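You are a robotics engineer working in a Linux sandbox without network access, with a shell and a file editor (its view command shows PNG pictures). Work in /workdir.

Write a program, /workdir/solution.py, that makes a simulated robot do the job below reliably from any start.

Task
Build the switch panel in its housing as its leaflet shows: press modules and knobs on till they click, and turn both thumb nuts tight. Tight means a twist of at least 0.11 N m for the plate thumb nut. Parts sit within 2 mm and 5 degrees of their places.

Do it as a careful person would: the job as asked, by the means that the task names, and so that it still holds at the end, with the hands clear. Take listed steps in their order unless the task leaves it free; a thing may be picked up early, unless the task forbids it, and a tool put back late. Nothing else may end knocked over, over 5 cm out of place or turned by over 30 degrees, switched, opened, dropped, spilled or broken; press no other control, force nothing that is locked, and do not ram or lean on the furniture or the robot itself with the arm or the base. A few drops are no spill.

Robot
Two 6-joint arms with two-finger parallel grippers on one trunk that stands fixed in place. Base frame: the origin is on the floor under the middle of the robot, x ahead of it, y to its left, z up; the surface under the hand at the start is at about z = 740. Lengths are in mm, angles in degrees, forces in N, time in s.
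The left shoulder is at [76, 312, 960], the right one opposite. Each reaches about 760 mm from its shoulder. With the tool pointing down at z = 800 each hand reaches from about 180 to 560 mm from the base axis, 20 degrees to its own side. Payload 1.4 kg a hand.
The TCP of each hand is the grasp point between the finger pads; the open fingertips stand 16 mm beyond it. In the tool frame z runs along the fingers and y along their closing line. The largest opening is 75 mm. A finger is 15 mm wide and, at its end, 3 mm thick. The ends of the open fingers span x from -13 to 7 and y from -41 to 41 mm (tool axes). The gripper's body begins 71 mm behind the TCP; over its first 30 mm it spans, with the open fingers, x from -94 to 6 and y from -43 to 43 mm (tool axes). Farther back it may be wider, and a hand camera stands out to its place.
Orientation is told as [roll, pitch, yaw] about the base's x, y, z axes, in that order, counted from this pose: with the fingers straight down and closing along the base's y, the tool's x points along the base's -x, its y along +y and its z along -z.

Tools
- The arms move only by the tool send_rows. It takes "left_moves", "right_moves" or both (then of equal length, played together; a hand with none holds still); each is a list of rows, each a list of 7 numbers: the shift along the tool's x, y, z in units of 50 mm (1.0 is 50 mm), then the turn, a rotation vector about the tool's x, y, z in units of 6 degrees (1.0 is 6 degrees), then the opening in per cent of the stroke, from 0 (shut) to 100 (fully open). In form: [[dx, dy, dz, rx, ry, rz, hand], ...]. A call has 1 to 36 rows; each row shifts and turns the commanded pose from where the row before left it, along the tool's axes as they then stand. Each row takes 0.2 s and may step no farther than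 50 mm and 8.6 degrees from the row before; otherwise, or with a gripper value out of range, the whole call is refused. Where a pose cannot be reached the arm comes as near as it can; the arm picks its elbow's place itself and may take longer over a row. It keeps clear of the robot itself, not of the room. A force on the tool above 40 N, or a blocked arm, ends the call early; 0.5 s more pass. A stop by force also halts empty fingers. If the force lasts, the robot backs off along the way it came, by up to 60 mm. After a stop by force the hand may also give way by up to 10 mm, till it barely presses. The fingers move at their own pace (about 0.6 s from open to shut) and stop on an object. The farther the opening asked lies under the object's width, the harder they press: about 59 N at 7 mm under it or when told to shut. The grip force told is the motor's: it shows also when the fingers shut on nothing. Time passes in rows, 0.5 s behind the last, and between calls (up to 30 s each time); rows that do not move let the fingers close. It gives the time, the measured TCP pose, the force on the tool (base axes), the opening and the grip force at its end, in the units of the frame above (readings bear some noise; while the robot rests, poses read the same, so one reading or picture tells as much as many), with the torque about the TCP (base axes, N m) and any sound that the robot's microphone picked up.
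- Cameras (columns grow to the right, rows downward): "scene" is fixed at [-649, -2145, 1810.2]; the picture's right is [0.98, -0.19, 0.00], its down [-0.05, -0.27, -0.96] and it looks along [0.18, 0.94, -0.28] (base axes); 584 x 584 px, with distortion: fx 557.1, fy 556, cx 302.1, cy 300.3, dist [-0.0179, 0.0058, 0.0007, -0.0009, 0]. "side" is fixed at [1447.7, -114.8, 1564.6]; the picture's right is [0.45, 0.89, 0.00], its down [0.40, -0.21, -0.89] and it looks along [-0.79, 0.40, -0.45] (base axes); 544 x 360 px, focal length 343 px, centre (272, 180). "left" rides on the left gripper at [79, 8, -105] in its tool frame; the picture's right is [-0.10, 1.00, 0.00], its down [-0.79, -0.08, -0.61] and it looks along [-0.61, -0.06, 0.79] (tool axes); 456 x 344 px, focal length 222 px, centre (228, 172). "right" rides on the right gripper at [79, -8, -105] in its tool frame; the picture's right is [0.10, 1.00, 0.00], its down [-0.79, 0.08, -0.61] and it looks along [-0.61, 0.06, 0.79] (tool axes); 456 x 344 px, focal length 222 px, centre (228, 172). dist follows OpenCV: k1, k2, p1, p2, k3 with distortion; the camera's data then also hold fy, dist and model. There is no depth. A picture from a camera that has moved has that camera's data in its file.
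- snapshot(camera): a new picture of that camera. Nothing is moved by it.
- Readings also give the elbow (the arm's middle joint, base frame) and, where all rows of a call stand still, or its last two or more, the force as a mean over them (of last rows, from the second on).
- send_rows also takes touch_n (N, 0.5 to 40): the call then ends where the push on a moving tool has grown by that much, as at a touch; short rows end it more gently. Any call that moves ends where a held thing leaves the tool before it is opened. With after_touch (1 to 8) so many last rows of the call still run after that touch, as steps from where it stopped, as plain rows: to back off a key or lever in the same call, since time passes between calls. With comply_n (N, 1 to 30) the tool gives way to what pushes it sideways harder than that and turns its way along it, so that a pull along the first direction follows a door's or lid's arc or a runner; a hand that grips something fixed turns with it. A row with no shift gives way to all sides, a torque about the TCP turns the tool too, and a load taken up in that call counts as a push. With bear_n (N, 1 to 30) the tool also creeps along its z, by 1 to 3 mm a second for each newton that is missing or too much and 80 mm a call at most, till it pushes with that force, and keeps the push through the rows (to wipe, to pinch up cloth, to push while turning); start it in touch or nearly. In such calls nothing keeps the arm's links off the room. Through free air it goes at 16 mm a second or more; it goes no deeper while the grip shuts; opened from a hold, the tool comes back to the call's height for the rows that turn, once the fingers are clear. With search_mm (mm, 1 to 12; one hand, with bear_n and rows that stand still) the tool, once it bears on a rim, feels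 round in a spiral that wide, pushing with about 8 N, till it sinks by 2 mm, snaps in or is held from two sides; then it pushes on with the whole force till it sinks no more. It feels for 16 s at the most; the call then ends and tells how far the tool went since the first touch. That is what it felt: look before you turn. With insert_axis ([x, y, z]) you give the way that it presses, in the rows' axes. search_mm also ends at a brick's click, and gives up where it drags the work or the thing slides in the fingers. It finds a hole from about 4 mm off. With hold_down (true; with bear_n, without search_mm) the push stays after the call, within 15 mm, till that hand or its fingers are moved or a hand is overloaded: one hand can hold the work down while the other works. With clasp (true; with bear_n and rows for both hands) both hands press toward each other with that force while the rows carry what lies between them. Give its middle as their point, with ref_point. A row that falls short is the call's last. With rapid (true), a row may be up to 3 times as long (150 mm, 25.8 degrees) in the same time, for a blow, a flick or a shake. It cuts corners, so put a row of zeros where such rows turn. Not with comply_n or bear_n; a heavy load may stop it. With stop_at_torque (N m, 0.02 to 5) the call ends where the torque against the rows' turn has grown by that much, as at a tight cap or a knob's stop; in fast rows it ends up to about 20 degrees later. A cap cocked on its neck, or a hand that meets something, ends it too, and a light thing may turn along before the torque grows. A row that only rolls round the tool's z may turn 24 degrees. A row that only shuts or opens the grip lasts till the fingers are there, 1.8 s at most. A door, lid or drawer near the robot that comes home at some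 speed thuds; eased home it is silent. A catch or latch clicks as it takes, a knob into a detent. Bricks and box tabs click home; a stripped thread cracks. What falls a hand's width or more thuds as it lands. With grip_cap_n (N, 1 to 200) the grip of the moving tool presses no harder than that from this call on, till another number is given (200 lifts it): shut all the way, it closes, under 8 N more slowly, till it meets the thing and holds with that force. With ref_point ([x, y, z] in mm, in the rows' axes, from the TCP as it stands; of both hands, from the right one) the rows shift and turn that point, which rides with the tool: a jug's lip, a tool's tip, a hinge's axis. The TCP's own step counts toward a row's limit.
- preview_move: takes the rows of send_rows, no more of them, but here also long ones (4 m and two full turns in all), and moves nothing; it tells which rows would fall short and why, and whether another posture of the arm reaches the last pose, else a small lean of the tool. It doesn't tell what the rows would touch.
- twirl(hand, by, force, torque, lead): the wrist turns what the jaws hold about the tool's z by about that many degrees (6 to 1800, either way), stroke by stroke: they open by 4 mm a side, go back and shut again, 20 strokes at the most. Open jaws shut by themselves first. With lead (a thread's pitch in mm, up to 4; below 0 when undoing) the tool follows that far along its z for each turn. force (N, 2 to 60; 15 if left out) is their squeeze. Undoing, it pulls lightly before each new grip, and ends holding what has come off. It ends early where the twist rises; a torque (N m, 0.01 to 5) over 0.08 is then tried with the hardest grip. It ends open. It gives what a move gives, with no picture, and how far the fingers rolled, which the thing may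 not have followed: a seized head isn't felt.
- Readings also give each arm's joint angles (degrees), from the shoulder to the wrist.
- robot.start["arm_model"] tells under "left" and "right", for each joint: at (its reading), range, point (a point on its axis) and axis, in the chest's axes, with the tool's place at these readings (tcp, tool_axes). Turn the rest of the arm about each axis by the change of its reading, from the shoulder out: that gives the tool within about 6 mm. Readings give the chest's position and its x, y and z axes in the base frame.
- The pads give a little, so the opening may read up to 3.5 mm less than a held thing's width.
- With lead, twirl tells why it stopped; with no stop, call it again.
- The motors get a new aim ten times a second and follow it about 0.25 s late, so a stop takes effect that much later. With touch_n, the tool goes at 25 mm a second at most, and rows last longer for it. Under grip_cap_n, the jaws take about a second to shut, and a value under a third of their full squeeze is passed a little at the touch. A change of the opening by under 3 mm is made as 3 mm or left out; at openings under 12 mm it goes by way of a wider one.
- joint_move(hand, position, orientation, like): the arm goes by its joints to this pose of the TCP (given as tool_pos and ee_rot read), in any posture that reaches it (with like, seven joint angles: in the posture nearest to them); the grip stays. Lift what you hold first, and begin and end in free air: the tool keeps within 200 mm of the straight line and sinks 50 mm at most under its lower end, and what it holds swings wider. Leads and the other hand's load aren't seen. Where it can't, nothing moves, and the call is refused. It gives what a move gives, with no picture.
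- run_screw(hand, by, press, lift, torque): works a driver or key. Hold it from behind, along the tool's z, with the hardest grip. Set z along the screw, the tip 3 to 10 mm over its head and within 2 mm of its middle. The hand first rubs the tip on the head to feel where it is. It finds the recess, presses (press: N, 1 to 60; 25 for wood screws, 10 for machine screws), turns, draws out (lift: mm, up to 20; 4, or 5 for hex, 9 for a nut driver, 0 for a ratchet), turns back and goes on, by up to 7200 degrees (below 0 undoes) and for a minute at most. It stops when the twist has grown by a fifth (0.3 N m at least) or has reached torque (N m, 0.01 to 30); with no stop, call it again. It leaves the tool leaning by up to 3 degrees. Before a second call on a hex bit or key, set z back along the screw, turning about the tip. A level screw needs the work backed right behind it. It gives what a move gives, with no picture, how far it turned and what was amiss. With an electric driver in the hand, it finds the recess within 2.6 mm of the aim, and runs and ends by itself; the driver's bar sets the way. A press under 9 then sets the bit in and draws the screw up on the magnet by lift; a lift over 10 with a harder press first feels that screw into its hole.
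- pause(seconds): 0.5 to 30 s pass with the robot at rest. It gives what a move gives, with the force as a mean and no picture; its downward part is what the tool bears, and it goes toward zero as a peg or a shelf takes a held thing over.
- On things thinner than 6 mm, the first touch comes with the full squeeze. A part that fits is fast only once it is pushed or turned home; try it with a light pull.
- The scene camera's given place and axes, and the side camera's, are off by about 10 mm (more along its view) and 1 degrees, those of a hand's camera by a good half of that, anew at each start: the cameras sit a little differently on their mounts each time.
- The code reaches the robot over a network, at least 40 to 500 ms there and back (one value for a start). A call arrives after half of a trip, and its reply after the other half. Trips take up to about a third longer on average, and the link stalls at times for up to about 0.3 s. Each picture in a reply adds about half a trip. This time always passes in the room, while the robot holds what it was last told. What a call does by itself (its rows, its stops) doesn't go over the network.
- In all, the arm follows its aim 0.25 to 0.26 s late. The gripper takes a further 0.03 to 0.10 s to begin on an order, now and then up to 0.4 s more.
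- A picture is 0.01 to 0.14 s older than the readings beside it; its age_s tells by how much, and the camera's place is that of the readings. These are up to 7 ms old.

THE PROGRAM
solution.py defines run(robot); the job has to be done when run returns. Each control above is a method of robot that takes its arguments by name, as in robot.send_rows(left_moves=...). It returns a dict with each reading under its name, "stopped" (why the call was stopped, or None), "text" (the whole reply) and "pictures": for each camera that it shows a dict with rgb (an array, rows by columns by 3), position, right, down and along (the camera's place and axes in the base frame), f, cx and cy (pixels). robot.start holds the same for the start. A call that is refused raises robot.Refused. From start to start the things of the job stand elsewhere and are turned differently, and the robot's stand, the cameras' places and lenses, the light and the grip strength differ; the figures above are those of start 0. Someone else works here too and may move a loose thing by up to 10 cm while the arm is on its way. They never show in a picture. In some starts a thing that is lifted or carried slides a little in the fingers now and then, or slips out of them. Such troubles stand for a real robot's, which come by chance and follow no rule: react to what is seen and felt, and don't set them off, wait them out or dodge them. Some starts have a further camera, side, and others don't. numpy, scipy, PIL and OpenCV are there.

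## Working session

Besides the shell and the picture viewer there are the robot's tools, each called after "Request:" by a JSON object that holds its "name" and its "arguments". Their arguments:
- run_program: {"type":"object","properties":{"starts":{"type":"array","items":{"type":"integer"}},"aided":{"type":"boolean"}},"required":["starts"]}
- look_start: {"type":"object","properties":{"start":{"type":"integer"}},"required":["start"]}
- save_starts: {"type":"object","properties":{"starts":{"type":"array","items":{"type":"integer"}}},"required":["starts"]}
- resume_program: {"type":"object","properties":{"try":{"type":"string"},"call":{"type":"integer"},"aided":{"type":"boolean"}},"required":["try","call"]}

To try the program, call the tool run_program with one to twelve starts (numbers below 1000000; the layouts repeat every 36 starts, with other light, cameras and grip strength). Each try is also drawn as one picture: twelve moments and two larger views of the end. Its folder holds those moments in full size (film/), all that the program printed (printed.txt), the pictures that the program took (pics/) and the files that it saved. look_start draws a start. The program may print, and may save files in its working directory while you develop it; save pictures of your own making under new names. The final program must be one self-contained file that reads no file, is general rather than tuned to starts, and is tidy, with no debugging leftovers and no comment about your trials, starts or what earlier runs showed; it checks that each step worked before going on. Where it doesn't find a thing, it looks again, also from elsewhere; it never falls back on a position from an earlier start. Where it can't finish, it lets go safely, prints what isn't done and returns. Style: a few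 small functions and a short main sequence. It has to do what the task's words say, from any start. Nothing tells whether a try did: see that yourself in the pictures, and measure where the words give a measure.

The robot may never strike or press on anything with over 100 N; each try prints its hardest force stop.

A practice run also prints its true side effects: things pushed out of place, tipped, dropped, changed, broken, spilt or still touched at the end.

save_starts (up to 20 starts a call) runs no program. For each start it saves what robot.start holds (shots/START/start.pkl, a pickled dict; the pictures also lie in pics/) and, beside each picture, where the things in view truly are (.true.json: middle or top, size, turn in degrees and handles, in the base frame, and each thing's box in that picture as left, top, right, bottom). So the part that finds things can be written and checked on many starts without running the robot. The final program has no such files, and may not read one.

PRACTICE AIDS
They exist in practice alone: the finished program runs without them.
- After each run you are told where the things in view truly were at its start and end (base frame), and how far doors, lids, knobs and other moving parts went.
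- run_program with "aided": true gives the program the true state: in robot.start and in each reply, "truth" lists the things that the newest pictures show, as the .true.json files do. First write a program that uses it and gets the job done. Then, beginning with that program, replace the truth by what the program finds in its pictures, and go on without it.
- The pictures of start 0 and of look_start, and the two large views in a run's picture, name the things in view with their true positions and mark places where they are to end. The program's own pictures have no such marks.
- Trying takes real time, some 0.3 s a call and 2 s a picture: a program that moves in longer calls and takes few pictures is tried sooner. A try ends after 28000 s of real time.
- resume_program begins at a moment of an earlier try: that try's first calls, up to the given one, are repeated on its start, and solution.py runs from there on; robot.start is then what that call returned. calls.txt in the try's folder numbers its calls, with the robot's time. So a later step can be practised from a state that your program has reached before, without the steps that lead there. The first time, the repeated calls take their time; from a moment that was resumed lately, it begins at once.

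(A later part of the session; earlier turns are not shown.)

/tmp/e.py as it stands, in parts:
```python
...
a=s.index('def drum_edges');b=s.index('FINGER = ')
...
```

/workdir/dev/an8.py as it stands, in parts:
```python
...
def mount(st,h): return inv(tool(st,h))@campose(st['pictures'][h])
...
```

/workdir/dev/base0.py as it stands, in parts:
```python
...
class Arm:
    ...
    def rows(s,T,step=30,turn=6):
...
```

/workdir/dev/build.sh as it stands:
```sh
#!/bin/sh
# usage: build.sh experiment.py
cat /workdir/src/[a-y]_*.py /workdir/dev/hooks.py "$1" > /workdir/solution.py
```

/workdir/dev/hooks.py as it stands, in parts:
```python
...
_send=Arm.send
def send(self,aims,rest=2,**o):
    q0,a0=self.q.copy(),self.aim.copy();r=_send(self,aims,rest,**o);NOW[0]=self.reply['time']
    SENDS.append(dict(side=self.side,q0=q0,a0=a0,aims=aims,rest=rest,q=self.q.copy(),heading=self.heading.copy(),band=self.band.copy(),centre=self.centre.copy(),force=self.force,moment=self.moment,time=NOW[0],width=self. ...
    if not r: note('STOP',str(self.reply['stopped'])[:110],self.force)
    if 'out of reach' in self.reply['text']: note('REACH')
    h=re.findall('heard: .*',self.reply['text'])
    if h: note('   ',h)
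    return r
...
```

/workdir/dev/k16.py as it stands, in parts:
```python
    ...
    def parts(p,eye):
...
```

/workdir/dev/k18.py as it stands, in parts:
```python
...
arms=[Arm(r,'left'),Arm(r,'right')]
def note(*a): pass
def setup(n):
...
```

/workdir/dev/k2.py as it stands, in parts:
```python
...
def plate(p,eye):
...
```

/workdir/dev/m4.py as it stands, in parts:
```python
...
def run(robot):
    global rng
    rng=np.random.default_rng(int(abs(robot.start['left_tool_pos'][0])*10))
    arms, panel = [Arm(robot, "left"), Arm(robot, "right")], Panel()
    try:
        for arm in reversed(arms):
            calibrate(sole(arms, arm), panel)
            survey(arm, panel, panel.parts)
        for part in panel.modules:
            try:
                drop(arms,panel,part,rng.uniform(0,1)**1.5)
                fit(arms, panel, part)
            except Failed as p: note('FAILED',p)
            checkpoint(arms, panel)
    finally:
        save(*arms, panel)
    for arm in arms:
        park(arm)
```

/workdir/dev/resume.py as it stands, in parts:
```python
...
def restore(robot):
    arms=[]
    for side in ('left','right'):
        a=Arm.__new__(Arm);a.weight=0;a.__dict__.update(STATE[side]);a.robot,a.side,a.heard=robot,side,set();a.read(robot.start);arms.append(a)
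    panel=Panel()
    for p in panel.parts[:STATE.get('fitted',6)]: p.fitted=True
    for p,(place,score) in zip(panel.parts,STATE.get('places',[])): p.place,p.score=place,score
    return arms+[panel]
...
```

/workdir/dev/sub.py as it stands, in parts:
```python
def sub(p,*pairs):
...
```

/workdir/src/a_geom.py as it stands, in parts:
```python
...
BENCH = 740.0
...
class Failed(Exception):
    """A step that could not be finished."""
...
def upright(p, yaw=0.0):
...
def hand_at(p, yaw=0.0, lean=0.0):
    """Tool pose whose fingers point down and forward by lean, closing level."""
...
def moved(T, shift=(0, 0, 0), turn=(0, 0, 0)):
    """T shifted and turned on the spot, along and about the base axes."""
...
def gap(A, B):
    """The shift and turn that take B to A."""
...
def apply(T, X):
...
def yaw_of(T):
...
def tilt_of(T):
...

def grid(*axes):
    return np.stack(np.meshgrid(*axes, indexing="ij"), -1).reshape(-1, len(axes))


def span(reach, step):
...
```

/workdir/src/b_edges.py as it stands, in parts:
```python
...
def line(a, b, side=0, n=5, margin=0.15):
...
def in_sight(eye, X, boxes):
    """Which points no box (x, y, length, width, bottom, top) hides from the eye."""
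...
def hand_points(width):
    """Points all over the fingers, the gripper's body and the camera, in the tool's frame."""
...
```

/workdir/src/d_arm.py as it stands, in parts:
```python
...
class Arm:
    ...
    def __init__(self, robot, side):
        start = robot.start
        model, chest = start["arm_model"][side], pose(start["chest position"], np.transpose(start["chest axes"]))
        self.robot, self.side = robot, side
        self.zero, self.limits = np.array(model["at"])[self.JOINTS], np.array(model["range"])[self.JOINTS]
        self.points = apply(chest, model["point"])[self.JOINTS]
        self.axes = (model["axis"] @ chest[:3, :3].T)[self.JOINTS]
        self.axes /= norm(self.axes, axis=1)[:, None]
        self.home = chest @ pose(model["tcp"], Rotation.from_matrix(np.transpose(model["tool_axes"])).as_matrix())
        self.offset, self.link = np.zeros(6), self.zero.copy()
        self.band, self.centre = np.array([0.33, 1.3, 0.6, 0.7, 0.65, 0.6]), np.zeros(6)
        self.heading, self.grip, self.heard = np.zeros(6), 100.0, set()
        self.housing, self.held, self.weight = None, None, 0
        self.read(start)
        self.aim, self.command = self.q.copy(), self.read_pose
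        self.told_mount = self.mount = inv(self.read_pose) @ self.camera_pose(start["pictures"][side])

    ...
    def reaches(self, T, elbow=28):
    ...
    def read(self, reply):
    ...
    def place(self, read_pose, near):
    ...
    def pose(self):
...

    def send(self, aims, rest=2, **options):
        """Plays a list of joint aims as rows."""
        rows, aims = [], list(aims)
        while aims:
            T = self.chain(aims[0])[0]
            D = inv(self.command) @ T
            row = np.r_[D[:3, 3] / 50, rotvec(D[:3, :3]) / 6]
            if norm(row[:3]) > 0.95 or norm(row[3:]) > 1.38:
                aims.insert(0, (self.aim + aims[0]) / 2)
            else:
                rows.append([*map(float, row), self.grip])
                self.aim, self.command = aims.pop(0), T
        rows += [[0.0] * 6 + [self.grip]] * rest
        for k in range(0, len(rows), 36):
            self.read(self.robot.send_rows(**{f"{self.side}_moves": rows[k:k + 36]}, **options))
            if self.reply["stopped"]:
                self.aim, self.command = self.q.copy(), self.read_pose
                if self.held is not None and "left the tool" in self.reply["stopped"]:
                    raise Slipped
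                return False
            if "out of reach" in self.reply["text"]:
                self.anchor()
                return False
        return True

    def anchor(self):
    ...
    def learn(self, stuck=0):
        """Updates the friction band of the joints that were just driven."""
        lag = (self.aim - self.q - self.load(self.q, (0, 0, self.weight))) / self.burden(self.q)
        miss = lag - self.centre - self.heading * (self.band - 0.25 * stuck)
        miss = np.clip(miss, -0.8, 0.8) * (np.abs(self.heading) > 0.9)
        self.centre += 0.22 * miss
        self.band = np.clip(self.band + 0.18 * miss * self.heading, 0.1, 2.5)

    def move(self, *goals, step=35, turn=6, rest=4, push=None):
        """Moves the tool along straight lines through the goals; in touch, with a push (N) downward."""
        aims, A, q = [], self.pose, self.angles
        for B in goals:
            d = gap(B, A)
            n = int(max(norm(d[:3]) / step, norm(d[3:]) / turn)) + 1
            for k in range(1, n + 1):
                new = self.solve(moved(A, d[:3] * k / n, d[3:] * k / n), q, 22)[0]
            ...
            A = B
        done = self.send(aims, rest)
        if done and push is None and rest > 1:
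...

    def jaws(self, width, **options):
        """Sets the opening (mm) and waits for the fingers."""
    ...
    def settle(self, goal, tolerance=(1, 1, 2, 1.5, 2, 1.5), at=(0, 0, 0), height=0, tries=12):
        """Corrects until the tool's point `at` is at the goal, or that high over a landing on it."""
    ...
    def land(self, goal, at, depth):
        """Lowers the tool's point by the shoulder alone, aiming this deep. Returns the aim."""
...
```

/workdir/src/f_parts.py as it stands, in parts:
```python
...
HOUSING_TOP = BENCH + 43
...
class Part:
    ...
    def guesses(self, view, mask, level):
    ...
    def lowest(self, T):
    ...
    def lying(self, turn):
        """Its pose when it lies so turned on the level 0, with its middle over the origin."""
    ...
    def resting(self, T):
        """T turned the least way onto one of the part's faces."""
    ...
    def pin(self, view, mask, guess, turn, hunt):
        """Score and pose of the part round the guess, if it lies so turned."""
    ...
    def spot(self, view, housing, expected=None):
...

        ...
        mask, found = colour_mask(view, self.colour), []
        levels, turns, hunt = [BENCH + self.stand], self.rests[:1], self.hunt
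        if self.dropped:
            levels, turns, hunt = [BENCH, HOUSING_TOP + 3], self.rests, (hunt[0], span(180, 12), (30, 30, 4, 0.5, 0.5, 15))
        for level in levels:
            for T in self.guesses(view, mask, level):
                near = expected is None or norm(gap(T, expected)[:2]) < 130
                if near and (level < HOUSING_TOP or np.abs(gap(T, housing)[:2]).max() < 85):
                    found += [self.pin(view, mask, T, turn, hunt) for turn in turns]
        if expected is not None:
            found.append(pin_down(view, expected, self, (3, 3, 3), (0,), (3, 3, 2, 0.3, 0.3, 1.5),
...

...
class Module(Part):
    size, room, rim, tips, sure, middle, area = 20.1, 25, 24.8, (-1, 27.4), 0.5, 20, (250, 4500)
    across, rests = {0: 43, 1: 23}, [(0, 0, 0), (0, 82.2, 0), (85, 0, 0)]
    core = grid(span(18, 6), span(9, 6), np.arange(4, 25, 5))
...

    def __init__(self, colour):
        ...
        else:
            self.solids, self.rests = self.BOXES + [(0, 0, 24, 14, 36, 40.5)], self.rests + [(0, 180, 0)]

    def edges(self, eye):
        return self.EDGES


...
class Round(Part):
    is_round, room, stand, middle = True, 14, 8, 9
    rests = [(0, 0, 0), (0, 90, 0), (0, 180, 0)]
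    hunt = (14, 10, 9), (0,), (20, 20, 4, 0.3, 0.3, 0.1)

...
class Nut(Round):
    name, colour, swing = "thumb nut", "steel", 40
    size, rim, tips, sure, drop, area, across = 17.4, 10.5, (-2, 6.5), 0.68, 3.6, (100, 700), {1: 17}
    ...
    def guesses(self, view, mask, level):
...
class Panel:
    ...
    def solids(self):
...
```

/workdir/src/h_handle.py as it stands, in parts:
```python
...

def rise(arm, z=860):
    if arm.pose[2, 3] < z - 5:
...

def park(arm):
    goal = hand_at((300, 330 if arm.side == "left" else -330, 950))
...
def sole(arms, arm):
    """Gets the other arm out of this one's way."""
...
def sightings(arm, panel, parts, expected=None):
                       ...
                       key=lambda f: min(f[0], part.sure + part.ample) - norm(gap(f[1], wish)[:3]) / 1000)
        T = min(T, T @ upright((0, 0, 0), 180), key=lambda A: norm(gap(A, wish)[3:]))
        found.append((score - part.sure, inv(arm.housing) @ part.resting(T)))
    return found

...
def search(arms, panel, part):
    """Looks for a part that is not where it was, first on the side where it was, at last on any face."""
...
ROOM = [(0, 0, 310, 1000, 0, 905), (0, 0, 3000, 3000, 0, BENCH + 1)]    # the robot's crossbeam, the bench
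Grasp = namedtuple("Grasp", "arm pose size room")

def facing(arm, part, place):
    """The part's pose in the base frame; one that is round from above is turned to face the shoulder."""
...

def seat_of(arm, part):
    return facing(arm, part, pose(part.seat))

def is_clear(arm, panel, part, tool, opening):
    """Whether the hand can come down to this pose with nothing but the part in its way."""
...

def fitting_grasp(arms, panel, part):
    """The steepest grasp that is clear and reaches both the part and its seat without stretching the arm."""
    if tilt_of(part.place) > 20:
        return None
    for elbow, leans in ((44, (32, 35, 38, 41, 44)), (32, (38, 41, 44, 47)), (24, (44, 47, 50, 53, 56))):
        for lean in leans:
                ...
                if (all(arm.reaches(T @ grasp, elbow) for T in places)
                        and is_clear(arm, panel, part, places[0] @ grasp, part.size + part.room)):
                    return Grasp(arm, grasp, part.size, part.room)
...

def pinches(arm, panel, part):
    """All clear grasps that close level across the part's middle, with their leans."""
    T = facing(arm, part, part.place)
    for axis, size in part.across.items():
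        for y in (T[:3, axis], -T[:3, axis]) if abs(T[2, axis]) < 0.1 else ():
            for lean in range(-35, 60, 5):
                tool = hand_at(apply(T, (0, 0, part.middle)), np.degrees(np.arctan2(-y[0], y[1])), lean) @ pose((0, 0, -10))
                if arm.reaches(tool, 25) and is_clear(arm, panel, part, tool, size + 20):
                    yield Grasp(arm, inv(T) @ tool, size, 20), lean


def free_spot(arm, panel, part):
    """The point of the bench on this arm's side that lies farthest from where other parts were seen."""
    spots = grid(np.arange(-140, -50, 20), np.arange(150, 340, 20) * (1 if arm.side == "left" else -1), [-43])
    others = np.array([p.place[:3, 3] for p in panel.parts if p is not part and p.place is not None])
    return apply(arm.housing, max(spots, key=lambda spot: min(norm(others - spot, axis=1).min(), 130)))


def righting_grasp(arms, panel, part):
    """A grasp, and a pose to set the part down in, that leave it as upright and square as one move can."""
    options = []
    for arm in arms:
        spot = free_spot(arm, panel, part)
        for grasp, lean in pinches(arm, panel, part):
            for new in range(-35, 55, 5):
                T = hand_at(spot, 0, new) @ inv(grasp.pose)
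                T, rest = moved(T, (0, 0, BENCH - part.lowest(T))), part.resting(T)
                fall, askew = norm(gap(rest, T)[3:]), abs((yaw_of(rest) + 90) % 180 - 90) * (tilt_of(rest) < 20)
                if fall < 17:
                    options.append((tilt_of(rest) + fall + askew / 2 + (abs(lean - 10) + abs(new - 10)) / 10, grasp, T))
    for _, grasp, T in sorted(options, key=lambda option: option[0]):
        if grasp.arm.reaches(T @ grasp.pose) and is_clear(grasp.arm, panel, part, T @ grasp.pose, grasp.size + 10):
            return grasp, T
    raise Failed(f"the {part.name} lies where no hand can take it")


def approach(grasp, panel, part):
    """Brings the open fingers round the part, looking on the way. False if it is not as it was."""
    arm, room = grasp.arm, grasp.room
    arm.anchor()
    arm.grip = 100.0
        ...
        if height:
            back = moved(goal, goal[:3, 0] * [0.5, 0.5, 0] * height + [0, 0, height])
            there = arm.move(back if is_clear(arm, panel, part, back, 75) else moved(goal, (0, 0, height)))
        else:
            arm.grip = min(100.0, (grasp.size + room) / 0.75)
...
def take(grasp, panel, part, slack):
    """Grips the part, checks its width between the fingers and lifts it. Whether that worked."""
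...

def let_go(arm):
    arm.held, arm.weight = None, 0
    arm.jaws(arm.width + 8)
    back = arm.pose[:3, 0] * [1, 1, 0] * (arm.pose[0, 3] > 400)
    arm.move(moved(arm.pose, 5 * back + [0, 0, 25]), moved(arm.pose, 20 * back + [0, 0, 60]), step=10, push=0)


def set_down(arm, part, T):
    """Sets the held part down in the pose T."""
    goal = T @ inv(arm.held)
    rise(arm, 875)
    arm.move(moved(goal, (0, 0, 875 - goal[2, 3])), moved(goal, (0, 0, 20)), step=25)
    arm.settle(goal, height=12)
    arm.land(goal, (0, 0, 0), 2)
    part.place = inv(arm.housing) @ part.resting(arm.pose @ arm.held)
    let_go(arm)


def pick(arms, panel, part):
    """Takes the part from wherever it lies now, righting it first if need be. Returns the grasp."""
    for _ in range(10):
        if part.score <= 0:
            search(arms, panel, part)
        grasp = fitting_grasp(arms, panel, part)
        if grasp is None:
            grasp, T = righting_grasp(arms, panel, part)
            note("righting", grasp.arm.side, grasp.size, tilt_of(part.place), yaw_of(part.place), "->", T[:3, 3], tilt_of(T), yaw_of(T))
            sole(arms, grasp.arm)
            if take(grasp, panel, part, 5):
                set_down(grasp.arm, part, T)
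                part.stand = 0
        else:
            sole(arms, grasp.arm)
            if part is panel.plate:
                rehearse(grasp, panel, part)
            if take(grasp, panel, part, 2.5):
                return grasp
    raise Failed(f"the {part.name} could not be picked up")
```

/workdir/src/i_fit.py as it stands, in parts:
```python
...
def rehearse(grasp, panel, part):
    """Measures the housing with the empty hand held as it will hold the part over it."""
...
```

```bash
cd /workdir/dev; python - <<'E'
from sub import sub
sub('src/d_arm.py',
('''    def send(self, aims, rest=2, **options):
        """Plays a list of joint aims as rows."""''','''    def send(self, aims, rest=2, step=16, **options):
        """Plays a list of joint aims as rows no longer than step."""'''),
('if norm(row[:3]) > 0.95 or','if norm(row[:3]) > step / 50 or'),
('''                    raise Slipped
                return False
''','''                    raise Slipped
                self.bumps += "force" in self.reply["stopped"]
                if self.bumps > 4:
                    self.bumps = 0
                    raise Failed(f"the {self.side} hand keeps meeting something")
                return False
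'''),
('self.housing, self.held, self.weight = None, None, 0','self.housing, self.held, self.weight, self.bumps = None, None, 0, 0'),
('self.centre += 0.22 * miss','self.centre = np.clip(self.centre + 0.22 * miss, -2, 2)'),
('miss * self.heading, 0.1, 2.5)','miss * self.heading, 0.1, 2)'),
('done = self.send(aims, rest)','done = self.send(aims, rest, min(step + 20, 47))'),
('''        aims, A, q = [], self.pose, self.angles
        for B in goals:
''','''        aims, A, q = [], self.pose, self.angles
        if norm(gap(goals[0], A)[3:]) > 100:
            goals = (hand_at((A[:3, 3] + goals[0][:3, 3]) / 2, 0, 10), *goals)
        for B in goals:
'''))
sub('src/f_parts.py',
('''        levels, turns, hunt = [BENCH + self.stand], self.rests[:1], self.hunt
        if self.dropped:
            levels, turns, hunt = [BENCH, HOUSING_TOP + 3], self.rests, (hunt[0], span(180, 12), (30, 30, 4, 0.5, 0.5, 15))
        for level in levels:
            for T in self.guesses(view, mask, level):
                near = expected is None or norm(gap(T, expected)[:2]) < 130
                if near and (level < HOUSING_TOP or np.abs(gap(T, housing)[:2]).max() < 85):
                    found += [self.pin(view, mask, T, turn, hunt) for turn in turns]
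''','''        for level in (BENCH, HOUSING_TOP + 2) if self.dropped else (BENCH + self.stand,):
            high, hunt = level > HOUSING_TOP, self.hunt
            if self.dropped:
                hunt = hunt[0], span(180, 12), (30, 30, 4, 0.5 + 6 * high, 0.5 + 6 * high, 15)
            for guess in self.guesses(view, mask, level):
                near = expected is None or norm(gap(guess, expected)[:2]) < 130
                if near and not (high and np.abs(gap(guess, housing)[:2]).max() > 85):
                    for turn in self.rests if self.dropped else self.rests[:1]:
                        score, T = self.pin(view, mask, guess, turn, hunt)
                        found.append((score - 0.1 * high, T))
'''))
s=open('../src/h_handle.py').read()
def cut(a,b,new):
    global s
    i=s.index(a);j=s.index(b) if b else len(s);s=s[:i]+new+s[j:]
cut('def rise','def park','''def lifted(T, z):
    """The tool pose T raised to the height z, where the wrist can no longer lean the hand back."""
    return moved(T, (0, 0, z - T[2, 3]), T[:3, 1] * min(-np.degrees(np.arcsin(T[2, 0])), 0))


def rise(arm, z=860):
    if arm.pose[2, 3] < z - 5:
        arm.move(lifted(arm.pose, z), step=20, rest=2, push=0)


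''')
cut('def facing','def seat_of','''def bearing(arm, T):
    x, y = T[:2, 3] - arm.points[0, :2]
    return np.degrees(np.arctan2(y, x))


def facing(arm, part, place):
    """The part's pose in the base frame; one that is round from above is turned to face the shoulder."""
    T = arm.housing @ place
    return moved(T, turn=(0, 0, bearing(arm, T) - yaw_of(T))) if part.is_round and abs(T[2, 2]) > 0.7 else T


''')
cut('def is_clear','def fitting_grasp','''def is_clear(arm, panel, part, tool, X):
    """Whether the tool's points X can come down to this pose with nothing but the part in their way."""
    things = [(np.eye(4), ROOM), (arm.housing, panel.solids())]
    things += [(arm.housing @ p.place, p.solids) for p in panel.parts if p is not part and p.score > 0 and not p.fitted]
    above = tool[:3, 3] + [0, 0, 5000]
    return all(in_sight(apply(inv(T), above), apply(inv(T) @ tool, X), boxes).all() for T, boxes in things)


''')
cut('def pinches','def approach','''def pinches(arm, panel, part, steep):
    """All clear grasps that close level across the part's middle, with their leans.

    The hand leans far only where it points away from the shoulder.
    """
    T, sight = facing(arm, part, part.place), line(arm.mount[:3, 3], (10, 0, 0), n=10)[:, :3]
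    for axis, size in part.across.items():
        for y in (T[:3, axis], -T[:3, axis]) if abs(T[2, axis]) < 0.1 else ():
            yaw = np.degrees(np.arctan2(-y[0], y[1]))
            roll = abs(yaw - bearing(arm, T))
            for lean in range(-30, 55, 5) if roll < 30 and not steep else range(-15, 30, 5) if roll < 97 else ():
                tool = hand_at(apply(T, (0, 0, part.middle)), yaw, lean) @ pose((0, 0, -10))
                if (arm.reaches(tool, 25) and arm.reaches(moved(tool, (0, 0, 50)), 25)
                        and is_clear(arm, panel, part, tool, np.vstack([hand_points(size + 20), sight]))):
                    yield Grasp(arm, inv(T) @ tool, size, 20), lean


def free_spot(arm, panel, part):
    """Where, on the arc on which the hand leans farthest both ways, it has most room; facing outward."""
    others = np.array([(arm.housing @ p.place)[:2, 3] for p in panel.parts if p is not part and p.place is not None])
    outward = 1 if arm.side == "left" else -1
    spots = [upright((*arm.points[0, :2], BENCH), a * outward) @ pose((305, 0, 0)) for a in range(-30, 21, 5)]

    def room(T):
        track = apply(T, grid(np.arange(-150, 91, 20), [0], [0]))
        return min(norm(track[:, None, :2] - others, axis=2).min(), 110)
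    return max(spots, key=room)


def righting_grasp(arms, panel, part, steep):
    """A grasp, and a pose to set the part down in, that leave it as upright and square as one move can."""
    options = []
    for arm in arms:
        spot = free_spot(arm, panel, part)
        for grasp, lean in pinches(arm, panel, part, steep):
            for new in range(-30, 60, 5):
                T = hand_at((0, 0, 0), 0, new) @ inv(grasp.pose)
                T, rest = moved(T, (0, 0, -part.lowest(T))), part.resting(T)
                fall, askew = norm(gap(rest, T)[3:]), abs((yaw_of(rest) + 90) % 180 - 90) * (tilt_of(rest) < 20)
                if fall < 17:
                    strain = (abs(lean - 10) + abs(new - 10)) / 10 + abs(part.place[1, 3] - spot[1, 3]) / 100
                    options.append((tilt_of(rest) + fall + askew / 2 + strain, grasp, spot @ T))
    for _, grasp, T in sorted(options, key=lambda option: option[0]):
        tool = T @ grasp.pose
        if grasp.arm.reaches(tool, 25) and is_clear(grasp.arm, panel, part, tool, hand_points(grasp.size + 10)):
            return grasp, T
    raise Failed(f"the {part.name} lies where no hand can take it")


''')
s=s.replace('places[0] @ grasp, part.size + part.room)','places[0] @ grasp, hand_points(part.size + part.room))')
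s=s.replace('''            back = moved(goal, goal[:3, 0] * [0.5, 0.5, 0] * height + [0, 0, height])
            there = arm.move(back if is_clear(arm, panel, part, back, 75) else moved(goal, (0, 0, height)))
''','''            back = moved(goal, goal[:3, 0] * [0.5, 0.5, 0] * height + [0, 0, height])
            there = arm.move(back if is_clear(arm, panel, part, back, hand_points(75)) else moved(goal, (0, 0, height)))
''')
cut('def let_go',None,'''def let_go(arm):
    arm.held, arm.weight = None, 0
    arm.jaws(arm.width + 8)
    T = moved(arm.pose, arm.pose[:3, 2] * [-7, -7, 0] + [0, 0, 25])
    arm.move(T, lifted(T, T[2, 3] + 35), step=10, push=0)


def set_down(arm, part, T):
    """Sets the held part down in the pose T."""
    goal = T @ inv(arm.held)
    rise(arm, 875)
    arm.move(lifted(goal, 875), moved(goal, (0, 0, 20)), step=20)
    arm.settle(goal, height=12)
    arm.land(goal, (0, 0, 0), 2)
    part.place = inv(arm.housing) @ part.resting(arm.pose @ arm.held)
    let_go(arm)


def pick(arms, panel, part):
    """Takes the part from wherever it lies now, righting it first if need be. Returns the grasp."""
    misses = 0
    for _ in range(14):
        if part.score <= 0:
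            search(arms, panel, part)
        grasp, misses = None if misses > 2 and part.across else fitting_grasp(arms, panel, part), misses + 1
        if grasp is None:
            grasp, T = righting_grasp(arms, panel, part, misses > 2)
            note("righting", grasp.arm.side, grasp.size, tilt_of(part.place), yaw_of(part.place), "lean", 180 - tilt_of(grasp.arm.housing @ part.place @ grasp.pose), "->", T[:3, 3], tilt_of(T), yaw_of(T))
            sole(arms, grasp.arm)
            if take(grasp, panel, part, 5.5):
                set_down(grasp.arm, part, T)
                part.stand = misses = 0
        else:
            sole(arms, grasp.arm)
            if part is panel.plate:
                rehearse(grasp, panel, part)
            if take(grasp, panel, part, 2.5):
                return grasp
    raise Failed(f"the {part.name} could not be picked up")


''')
open('../src/h_handle.py','w').write(s)
sub('src/f_parts.py',('across, rests = {0: 43, 1: 23}','across, rests = {0: 44, 1: 23}'))
sub('dev/resume.py',('a.weight=0;','a.weight=a.bumps=0;'))
E
cat > k21.py <<'E'
from k18 import *
def sim(seed):
    rng=np.random.default_rng(seed);n=seed%36;panel=setup(n);k=rng.integers(12);p=panel.parts[k]
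    if p is panel.plate or any(q.place is None for q in panel.parts): return None
    for q in panel.parts[:k]: q.fitted=True
    turn=p.rests[rng.integers(len(p.rests))]
    for _ in range(100):
        xy=p.place[:2,3]+rng.normal(size=2)*45
        if np.abs(xy).max()>100 and min([norm(xy-q.place[:2,3]) for q in panel.parts[k+1:]]+[99])>50 and (k>6 or norm(xy-panel.plate.place[:2,3])>120): break
    p.place=upright((*xy,-43),rng.uniform(-180,180))@p.lying(turn);p.dropped=True
    out='%d %s %s %s:'%(seed,p.name,np.int32(apply(arms[0].housing,(*xy,0))[:2]),turn)
    for step in range(7):
        if fitting_grasp(arms,panel,p): return step,out
        try: g,T=righting_grasp(arms,panel,p,False)
        except Failed: return 99,out+' XXX'
        out+=' %s%d>%d(%d)'%(g.arm.side[0],np.degrees(-np.arcsin((facing(g.arm,p,p.place)@g.pose)[2,0])).round(),np.degrees(-np.arcsin((T@g.pose)[2,0])).round(),tilt_of(T))
        p.place=inv(g.arm.housing)@p.resting(p.resting(T))
    return 50,out
if __name__=='__main__':
    R=[r for r in mp.Pool(2).map(sim,range(int(sys.argv[1]))) if r]
    import collections;print(sorted(collections.Counter(r[0] for r in R).items()))
    for r in R[:14]+[r for r in R if r[0]>4][:20]: print(*r)
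E
time python k21.py 140
```

```text
[(0, 22), (1, 23), (2, 34), (3, 13), (50, 11), (99, 17)]
1 0 blue knob [ 429 -186] (0, 90, 0): l50>-30(9)
1 1 red module [514 308] (85, 0, 0): l-15>55(15)
0 2 blue knob [ 401 -180] (0, 0, 0):
0 3 yellow knob [ 359 -195] (0, 0, 0):
99 4 thumb nut [414  83] (0, 180, 0): XXX
99 5 thumb nut [366 -55] (0, 180, 0): XXX
99 6 red module [737 144] (85, 0, 0): XXX
2 7 black knob [ 438 -122] (0, 90, 0): r10>10(89) r50>-30(9)
0 8 thumb nut [ 372 -127] (0, 0, 0):
2 9 red module [649 260] (0, 180, 0): l50>-30(100) l50>-30(5)
2 10 yellow knob [ 392 -249] (0, 180, 0): r-25>50(105) r-25>50(15)
50 11 white module [499 193] (0, 0, 0): l10>10(0) l10>10(0) l10>10(0) l10>10(0) l10>10(0) l10>10(0) l10>10(0)
0 12 thumb nut [457  52] (0, 0, 0):
2 13 blue knob [ 286 -118] (0, 180, 0): r-25>50(105) r-25>50(15)
99 4 thumb nut [414  83] (0, 180, 0): XXX
99 5 thumb nut [366 -55] (0, 180, 0): XXX
99 6 red module [737 144] (85, 0, 0): XXX
50 11 white module [499 193] (0, 0, 0): l10>10(0) l10>10(0) l10>10(0) l10>10(0) l10>10(0) l10>10(0) l10>10(0)
99 17 thumb nut [368 -93] (0, 180, 0): XXX
99 28 thumb nut [397  -8] (0, 180, 0): XXX
50 34 blue module [476 193] (0, 0, 0): l10>10(0) l10>10(0) l10>10(0) l10>10(0) l10>10(0) l10>10(0) l10>10(0)
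50 35 white module [395 291] (0, 82.2, 0): l50>-30(2) l10>10(0) l10>10(0) l10>10(0) l10>10(0) l10>10(0) l10>10(0)
50 38 black module [620 252] (0, 82.2, 0): l50>-30(2) l10>10(0) l10>10(0) l10>10(0) l10>10(0) l10>10(0) l10>10(0)
99 41 thumb nut [372 -67] (0, 180, 0): XXX
50 60 black module [527 266] (0, 0, 0): l10>10(0) l10>10(0) l10>10(0) l10>10(0) l10>10(0) l10>10(0) l10>10(0)
99 61 red module [615 365] (0, 82.2, 0): XXX
99 63 red module [707 252] (85, 0, 0): XXX
50 69 blue module [375 107] (0, 82.2, 0): l10>10(82) l50>-30(2) l10>10(0) l10>10(0) l10>10(0) l10>10(0) l10>10(0)
50 79 white module [335 236] (0, 180, 0): l-30>55(95) l-25>55(2) l10>10(0) l10>10(0) l10>10(0) l10>10(0) l10>10(0)
99 82 thumb nut [377 -70] (0, 180, 0): XXX
99 84 thumb nut [417   8] (0, 180, 0): XXX
50 94 blue module [414  85] (0, 0, 0): l10>10(0) l10>10(0) l10>10(0) l10>10(0) l10>10(0) l10>10(0) l10>10(0)
99 104 thumb nut [427  40] (0, 180, 0): XXX
99 105 green module [603 345] (85, 0, 0): XXX
real	0m49.460s
user	1m27.551s
sys	0m0.114s
```

```bash
cd /workdir/dev; python - <<'E'
from sub import sub
s=open('../src/h_handle.py').read()
def cut(a,b,new):
    global s
    i=s.index(a);j=s.index(b) if b else len(s);s=s[:i]+new+s[j:]
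cut('def pinches','def approach','''def pinches(arm, panel, part):
    """All clear grasps that close level across the part's middle, each with how much it is to be avoided.

    The hand leans far only where it points away from the shoulder.
    """
    T, sight = facing(arm, part, part.place), line(arm.mount[:3, 3], (10, 0, 0), n=10)[:, :3]
    for axis, size in part.across.items():
        for y in (T[:3, axis], -T[:3, axis]) if abs(T[2, axis]) < 0.15 else ():
            yaw = np.degrees(np.arctan2(-y[0], y[1]))
            roll = abs(yaw - bearing(arm, T))
            leans = range(-30, 60, 5) if roll < 50 else range(-15, 30, 5) if roll < 97 else []
            for lean, short in grid(leans, [10, 13.5]):
                tool = hand_at(apply(T, (0, 0, part.middle)), yaw, lean) @ pose((0, 0, -short))
                if (arm.reaches(tool, 25) and arm.reaches(moved(tool, (0, 0, 50)), 25)
                        and is_clear(arm, panel, part, tool, np.vstack([hand_points(size + 20), sight]))):
                    yield Grasp(arm, inv(T) @ tool, size, 20), 3 * short + roll / 20 + 15 * (axis == 2), lean


def free_spot(arm, panel, part):
    """A place with room on the bench, facing outward; for a tipped part, where the hand leans farthest."""
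    others = np.array([(arm.housing @ p.place)[:2, 3] for p in panel.parts if p is not part and p.place is not None])
    outward, radius = 1 if arm.side == "left" else -1, 305 if tilt_of(part.place) > 20 else 380
    spots = [upright((*arm.points[0, :2], BENCH), a * outward) @ pose((radius, 0, 0)) for a in range(-20, 16, 5)]

    def room(T):
        track = apply(T, grid(np.arange(-150, 91, 20), [0], [0]))
        return min(norm(track[:, None, :2] - others, axis=2).min(), 110)
    return max(spots, key=room)


def righting_grasp(arms, panel, part, steep):
    """A grasp, and a pose to set the part down in, that leave it as upright and square as one move can."""
    options = []
    for arm in arms:
        spot = free_spot(arm, panel, part)
        for grasp, cost, lean in pinches(arm, panel, part):
            cost += abs(lean - 10) * (3 if steep else 0.1) + norm(gap(spot, arm.housing @ part.place)[:3]) / 100
            for new in range(-30, 60, 5):
                T = hand_at((0, 0, 0), 0, new) @ inv(grasp.pose)
                T, rest = moved(T, (0, 0, -part.lowest(T))), part.resting(T)
                fall, askew = norm(gap(rest, T)[3:]), abs((yaw_of(rest) + 90) % 180 - 90) * (tilt_of(rest) < 20)
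                if fall < 17:
                    options.append((cost + tilt_of(rest) + fall + askew / 2 + abs(new - 10) / 10, grasp, spot @ T))
    for _, grasp, T in sorted(options, key=lambda option: option[0]):
        tool = T @ grasp.pose
        if grasp.arm.reaches(tool, 25) and is_clear(grasp.arm, panel, part, tool, hand_points(grasp.size + 10)):
            return grasp, T
    raise Failed(f"the {part.name} lies where no hand can take it")


''')
open('../src/h_handle.py','w').write(s)
sub('src/f_parts.py',('    across, rests = {0: 44, 1: 23}, [(0','    rests = [(0'),
('''[(0, 0, 24, 14, 36, 40.5)], self.rests + [(0, 180, 0)]
''','''[(0, 0, 24, 14, 36, 40.5)], self.rests + [(0, 180, 0)]
        self.across = {0: 44, 1: 23, 2: self.solids[-1][5] - 2}
'''),
('name, colour, swing = "thumb nut", "steel", 40','name, colour, swing, middle = "thumb nut", "steel", 40, 7'))
E
time python k21.py 140
```

```text
[(0, 22), (1, 29), (2, 55), (50, 12), (99, 2)]
1 0 blue knob [ 429 -186] (0, 90, 0): r50>-30(9)
1 1 red module [514 308] (85, 0, 0): l-15>55(15)
0 2 blue knob [ 401 -180] (0, 0, 0):
0 3 yellow knob [ 359 -195] (0, 0, 0):
2 4 thumb nut [414  83] (0, 180, 0): l50>-30(100) l45>-30(15)
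2 5 thumb nut [366 -55] (0, 180, 0): r50>-30(100) r50>-25(15)
99 6 red module [737 144] (85, 0, 0): XXX
2 7 black knob [ 438 -122] (0, 90, 0): r10>10(89) r50>-30(9)
0 8 thumb nut [ 372 -127] (0, 0, 0):
2 9 red module [649 260] (0, 180, 0): l55>-30(95) l50>-30(5)
2 10 yellow knob [ 392 -249] (0, 180, 0): r-25>50(105) r-25>50(15)
50 11 white module [499 193] (0, 0, 0): l10>10(0) l10>10(0) l10>10(0) l10>10(0) l10>10(0) l10>10(0) l10>10(0)
0 12 thumb nut [457  52] (0, 0, 0):
2 13 blue knob [ 286 -118] (0, 180, 0): r-25>50(105) r-25>50(15)
99 6 red module [737 144] (85, 0, 0): XXX
50 11 white module [499 193] (0, 0, 0): l10>10(0) l10>10(0) l10>10(0) l10>10(0) l10>10(0) l10>10(0) l10>10(0)
50 34 blue module [476 193] (0, 0, 0): l10>10(0) l10>10(0) l10>10(0) l10>10(0) l10>10(0) l10>10(0) l10>10(0)
50 35 white module [395 291] (0, 82.2, 0): l50>-30(2) l10>10(0) l10>10(0) l10>10(0) l10>10(0) l10>10(0) l10>10(0)
50 38 black module [620 252] (0, 82.2, 0): l55>-25(2) l10>10(0) l10>10(0) l10>10(0) l10>10(0) l10>10(0) l10>10(0)
50 60 black module [527 266] (0, 0, 0): l10>10(0) l10>10(0) l10>10(0) l10>10(0) l10>10(0) l10>10(0) l10>10(0)
50 69 blue module [375 107] (0, 82.2, 0): l55>-25(2) l10>10(0) l10>10(0) l10>10(0) l10>10(0) l10>10(0) l10>10(0)
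50 79 white module [335 236] (0, 180, 0): l-30>55(95) l-25>55(2) l10>10(0) l10>10(0) l10>10(0) l10>10(0) l10>10(0)
50 94 blue module [414  85] (0, 0, 0): l10>10(0) l10>10(0) l10>10(0) l10>10(0) l10>10(0) l10>10(0) l10>10(0)
50 112 black module [684 158] (0, 0, 0): l40>40(0) l10>10(0) l10>10(0) l10>10(0) l10>10(0) l10>10(0) l10>10(0)
50 116 black module [604 283] (0, 0, 0): l20>20(0) l10>10(0) l10>10(0) l10>10(0) l10>10(0) l10>10(0) l10>10(0)
99 119 red module [773 298] (0, 180, 0): XXX
50 126 green module [568 323] (0, 0, 0): l10>10(0) l10>10(0) l10>10(0) l10>10(0) l10>10(0) l10>10(0) l10>10(0)
50 139 red module [494 250] (0, 82.2, 0): l55>-25(2) l10>10(0) l10>10(0) l10>10(0) l10>10(0) l10>10(0) l10>10(0)
real	1m33.564s
user	2m57.207s
sys	0m0.125s
```

```bash
cd /workdir/dev; python - <<'E'
from sub import sub
sub('src/h_handle.py',('''        T = min(T, T @ upright((0, 0, 0), 180), key=lambda A: norm(gap(A, wish)[3:]))
        found.append((score - part.sure, inv(arm.housing) @ part.resting(T)))
''','''        found.append((score - part.sure, inv(arm.housing) @ part.resting(twin(T, wish))))
'''),
('''    if tilt_of(part.place) > 20:
        return None
''','''    part.place = twin(part.place, np.eye(4))
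    if tilt_of(part.place) > 20:
        return None
'''))
sub('src/a_geom.py',('''def grid(''','''def twin(T, like):
    """Of the two poses that a part with half-turn symmetry has at T, the one more like the other pose."""
    return min(T, T @ upright((0, 0, 0), 180), key=lambda A: norm(gap(A, like)[3:]))


def grid('''))
E
time python k21.py 140 | sed -n '1p;16,40p'; sed -i "s/except Failed as p: note('FAILED',p)/except Failed as p:\n                note('FAILED',p);break/; s/rng.uniform(0,1)\*\*1.5/rng.uniform(0,0.3)/" m4.py; cd ..; sh dev/build.sh dev/m4.py
```

```text
[(0, 29), (1, 33), (2, 56), (99, 2)]
99 6 red module [737 144] (85, 0, 0): XXX
99 119 red module [773 298] (0, 180, 0): XXX
real	0m44.587s
user	1m24.377s
sys	0m0.052s
```

Request:
{"name": "run_program", "arguments": {"starts": [1010,1015,1016,1018], "aided": true}}

```text
start 1010: the program crashed; ended at 0 s after 0 calls; force stops 0; side effects: none; picture: runs/037_start1010/film.png
truly, at the start (base frame, mm): brass cover plate middle [590.0, -185.0, 760.0], turned -90.0 degrees; black dimmer module middle [614.0, 240.0, 764.0], turned -70.0 degrees; white switch module middle [535.0, 180.0, 760.0], turned -99.0 degrees; blue dimmer module middle [420.0, 104.0, 764.0], turned -126.0 degrees; red switch module middle [619.0, 177.0, 760.0], turned -59.0 degrees; yellow dimmer module middle [466.0, 181.0, 764.0], turned -114.0 degrees; green switch module middle [445.0, 244.0, 760.0], turned -81.0 degrees; plate thumb nut middle [425.0, -6.0, 755.0], turned -90.0 degrees; plate thumb nut middle [430.0, -41.0, 755.0], turned -88.0 degrees; black dimmer knob middle [430.0, -98.0, 756.0], turned -89.0 degrees; blue dimmer knob middle [425.0, -162.0, 756.0], turned -90.0 degrees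; yellow dimmer knob middle [423.0, -230.0, 756.0], turned -87.0 degrees; water pipe leaflet middle [420.0, 696.0, 873.0], turned 180.0 degrees
truly, at the end (base frame, mm): brass cover plate middle [590.0, -185.0, 760.0], turned -90.0 degrees; black dimmer module middle [614.0, 240.0, 764.0], turned -70.0 degrees; white switch module middle [535.0, 180.0, 760.0], turned -99.0 degrees; blue dimmer module middle [420.0, 104.0, 764.0], turned -126.0 degrees; red switch module middle [619.0, 177.0, 760.0], turned -59.0 degrees; yellow dimmer module middle [466.0, 181.0, 764.0], turned -114.0 degrees; green switch module middle [445.0, 244.0, 760.0], turned -81.0 degrees; plate thumb nut middle [425.0, -6.0, 755.0], turned -90.0 degrees; plate thumb nut middle [430.0, -41.0, 755.0], turned -88.0 degrees; black dimmer knob middle [430.0, -98.0, 756.0], turned -89.0 degrees; blue dimmer knob middle [425.0, -162.0, 756.0], turned -90.0 degrees; yellow dimmer knob middle [423.0, -230.0, 756.0], turned -87.0 degrees; water pipe leaflet middle [420.0, 696.0, 873.0], turned 180.0 degrees
Traceback (most recent call last):
  File "solution.py", line 1376, in run
    calibrate(sole(arms, arm), panel)
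              ~~~~^^^^^^^^^^^
  File "solution.py", line 864, in sole
    park(other)
    ~~~~^^^^^^^
  File "solution.py", line 857, in park
    arm.move(goal)
    ~~~~~~~~^^^^^^
  File "solution.py", line 455, in move
    done = self.send(aims, rest, min(step + 20, 47))
TypeError: send() takes from 2 to 3 positional arguments but 4 were given

start 1015: the program crashed; ended at 0 s after 0 calls; force stops 0; side effects: none; picture: runs/037_start1015/film.png
truly, at the start (base frame, mm): brass cover plate middle [590.0, -185.0, 760.0], turned -90.0 degrees; black dimmer module middle [543.0, 224.0, 764.0], turned -87.0 degrees; white switch module middle [369.0, 218.0, 760.0], turned -100.0 degrees; blue dimmer module middle [383.0, 112.0, 764.0], turned -76.0 degrees; red switch module middle [695.0, 259.0, 760.0], turned -73.0 degrees; yellow dimmer module middle [470.0, 172.0, 764.0], turned -129.0 degrees; green switch module middle [584.0, 169.0, 760.0], turned -81.0 degrees; plate thumb nut middle [421.0, -18.0, 755.0], turned -81.0 degrees; plate thumb nut middle [425.0, -58.0, 755.0], turned -90.0 degrees; black dimmer knob middle [425.0, -110.0, 756.0], turned -90.0 degrees; blue dimmer knob middle [425.0, -162.0, 756.0], turned -90.0 degrees; yellow dimmer knob middle [431.0, -226.0, 756.0], turned -82.0 degrees; water pipe leaflet middle [420.0, 696.0, 873.0], turned 180.0 degrees
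truly, at the end (base frame, mm): brass cover plate middle [590.0, -185.0, 760.0], turned -90.0 degrees; black dimmer module middle [543.0, 224.0, 764.0], turned -87.0 degrees; white switch module middle [369.0, 218.0, 760.0], turned -100.0 degrees; blue dimmer module middle [383.0, 112.0, 764.0], turned -76.0 degrees; red switch module middle [695.0, 259.0, 760.0], turned -73.0 degrees; yellow dimmer module middle [470.0, 172.0, 764.0], turned -129.0 degrees; green switch module middle [584.0, 169.0, 760.0], turned -81.0 degrees; plate thumb nut middle [421.0, -18.0, 755.0], turned -81.0 degrees; plate thumb nut middle [425.0, -58.0, 755.0], turned -90.0 degrees; black dimmer knob middle [425.0, -110.0, 756.0], turned -90.0 degrees; blue dimmer knob middle [425.0, -162.0, 756.0], turned -90.0 degrees; yellow dimmer knob middle [431.0, -226.0, 756.0], turned -82.0 degrees; water pipe leaflet middle [420.0, 696.0, 873.0], turned 180.0 degrees
Traceback (most recent call last):
  File "solution.py", line 1376, in run
    calibrate(sole(arms, arm), panel)
              ~~~~^^^^^^^^^^^
  File "solution.py", line 864, in sole
    park(other)
    ~~~~^^^^^^^
  File "solution.py", line 857, in park
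    arm.move(goal)
    ~~~~~~~~^^^^^^
  File "solution.py", line 455, in move
    done = self.send(aims, rest, min(step + 20, 47))
TypeError: send() takes from 2 to 3 positional arguments but 4 were given

start 1016: the program crashed; ended at 0 s after 0 calls; force stops 0; side effects: none; picture: runs/037_start1016/film.png
truly, at the start (base frame, mm): brass cover plate middle [590.0, -185.0, 760.0], turned -90.0 degrees; black dimmer module middle [603.0, 240.0, 764.0], turned -61.0 degrees; white switch module middle [389.0, 275.0, 760.0], turned -108.0 degrees; blue dimmer module middle [459.0, 118.0, 764.0], turned -62.0 degrees; red switch module middle [630.0, 336.0, 760.0], turned -112.0 degrees; yellow dimmer module middle [562.0, 153.0, 764.0], turned -105.0 degrees; green switch module middle [453.0, 209.0, 760.0], turned -100.0 degrees; plate thumb nut middle [427.0, -20.0, 755.0], turned -90.0 degrees; plate thumb nut middle [433.0, -66.0, 755.0], turned -93.0 degrees; black dimmer knob middle [425.0, -110.0, 756.0], turned -90.0 degrees; blue dimmer knob middle [420.0, -175.0, 756.0], turned -92.0 degrees; yellow dimmer knob middle [425.0, -214.0, 756.0], turned -90.0 degrees; water pipe leaflet middle [420.0, 696.0, 873.0], turned 180.0 degrees
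truly, at the end (base frame, mm): brass cover plate middle [590.0, -185.0, 760.0], turned -90.0 degrees; black dimmer module middle [603.0, 240.0, 764.0], turned -61.0 degrees; white switch module middle [389.0, 275.0, 760.0], turned -108.0 degrees; blue dimmer module middle [459.0, 118.0, 764.0], turned -62.0 degrees; red switch module middle [630.0, 336.0, 760.0], turned -112.0 degrees; yellow dimmer module middle [562.0, 153.0, 764.0], turned -105.0 degrees; green switch module middle [453.0, 209.0, 760.0], turned -100.0 degrees; plate thumb nut middle [427.0, -20.0, 755.0], turned -90.0 degrees; plate thumb nut middle [433.0, -66.0, 755.0], turned -93.0 degrees; black dimmer knob middle [425.0, -110.0, 756.0], turned -90.0 degrees; blue dimmer knob middle [420.0, -175.0, 756.0], turned -92.0 degrees; yellow dimmer knob middle [425.0, -214.0, 756.0], turned -90.0 degrees; water pipe leaflet middle [420.0, 696.0, 873.0], turned 180.0 degrees
Traceback (most recent call last):
  File "solution.py", line 1376, in run
    calibrate(sole(arms, arm), panel)
              ~~~~^^^^^^^^^^^
  File "solution.py", line 864, in sole
    park(other)
    ~~~~^^^^^^^
  File "solution.py", line 857, in park
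    arm.move(goal)
    ~~~~~~~~^^^^^^
  File "solution.py", line 455, in move
    done = self.send(aims, rest, min(step + 20, 47))
TypeError: send() takes from 2 to 3 positional arguments but 4 were given

start 1018: the program crashed; ended at 0 s after 0 calls; force stops 0; side effects: none; picture: runs/037_start1018/film.png
truly, at the start (base frame, mm): brass cover plate middle [590.0, -185.0, 760.0], turned -90.0 degrees; black dimmer module middle [597.0, 219.0, 764.0], turned -78.0 degrees; white switch module middle [481.0, 294.0, 760.0], turned -65.0 degrees; blue dimmer module middle [401.0, 112.0, 764.0], turned -60.0 degrees; red switch module middle [554.0, 325.0, 760.0], turned -93.0 degrees; yellow dimmer module middle [516.0, 145.0, 764.0], turned -65.0 degrees; green switch module middle [489.0, 210.0, 760.0], turned -72.0 degrees; plate thumb nut middle [425.0, -6.0, 755.0], turned -90.0 degrees; plate thumb nut middle [421.0, -43.0, 755.0], turned -91.0 degrees; black dimmer knob middle [423.0, -94.0, 756.0], turned -87.0 degrees; blue dimmer knob middle [420.0, -147.0, 756.0], turned -87.0 degrees; yellow dimmer knob middle [425.0, -214.0, 756.0], turned -90.0 degrees; water pipe leaflet middle [420.0, 696.0, 873.0], turned 180.0 degrees
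truly, at the end (base frame, mm): brass cover plate middle [590.0, -185.0, 760.0], turned -90.0 degrees; black dimmer module middle [597.0, 219.0, 764.0], turned -78.0 degrees; white switch module middle [481.0, 294.0, 760.0], turned -65.0 degrees; blue dimmer module middle [401.0, 112.0, 764.0], turned -60.0 degrees; red switch module middle [554.0, 325.0, 760.0], turned -93.0 degrees; yellow dimmer module middle [516.0, 145.0, 764.0], turned -65.0 degrees; green switch module middle [489.0, 210.0, 760.0], turned -72.0 degrees; plate thumb nut middle [425.0, -6.0, 755.0], turned -90.0 degrees; plate thumb nut middle [421.0, -43.0, 755.0], turned -91.0 degrees; black dimmer knob middle [423.0, -94.0, 756.0], turned -87.0 degrees; blue dimmer knob middle [420.0, -147.0, 756.0], turned -87.0 degrees; yellow dimmer knob middle [425.0, -214.0, 756.0], turned -90.0 degrees; water pipe leaflet middle [420.0, 696.0, 873.0], turned 180.0 degrees
Traceback (most recent call last):
  File "solution.py", line 1376, in run
    calibrate(sole(arms, arm), panel)
              ~~~~^^^^^^^^^^^
  File "solution.py", line 864, in sole
    park(other)
    ~~~~^^^^^^^
  File "solution.py", line 857, in park
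    arm.move(goal)
    ~~~~~~~~^^^^^^
  File "solution.py", line 455, in move
    done = self.send(aims, rest, min(step + 20, 47))
TypeError: send() takes from 2 to 3 positional arguments but 4 were given
```

```bash
cd /workdir; sed -i 's/def send(self,aims,rest=2,\*\*o):/def send(self,aims,rest=2,*a,**o):/; s/r=_send(self,aims,rest,\*\*o)/r=_send(self,aims,rest,*a,**o)/' dev/hooks.py; sh dev/build.sh dev/m4.py; python -m pyflakes solution.py 2>&1 | head -5; grep -n "_send" solution.py | cut -c1-120
```

```text
python3.13: No module named pyflakes
1341:_send=Arm.send
1343:    q0,a0=self.q.copy(),self.aim.copy();r=_send(self,aims,rest,*a,**o);NOW[0]=self.reply['time']
```

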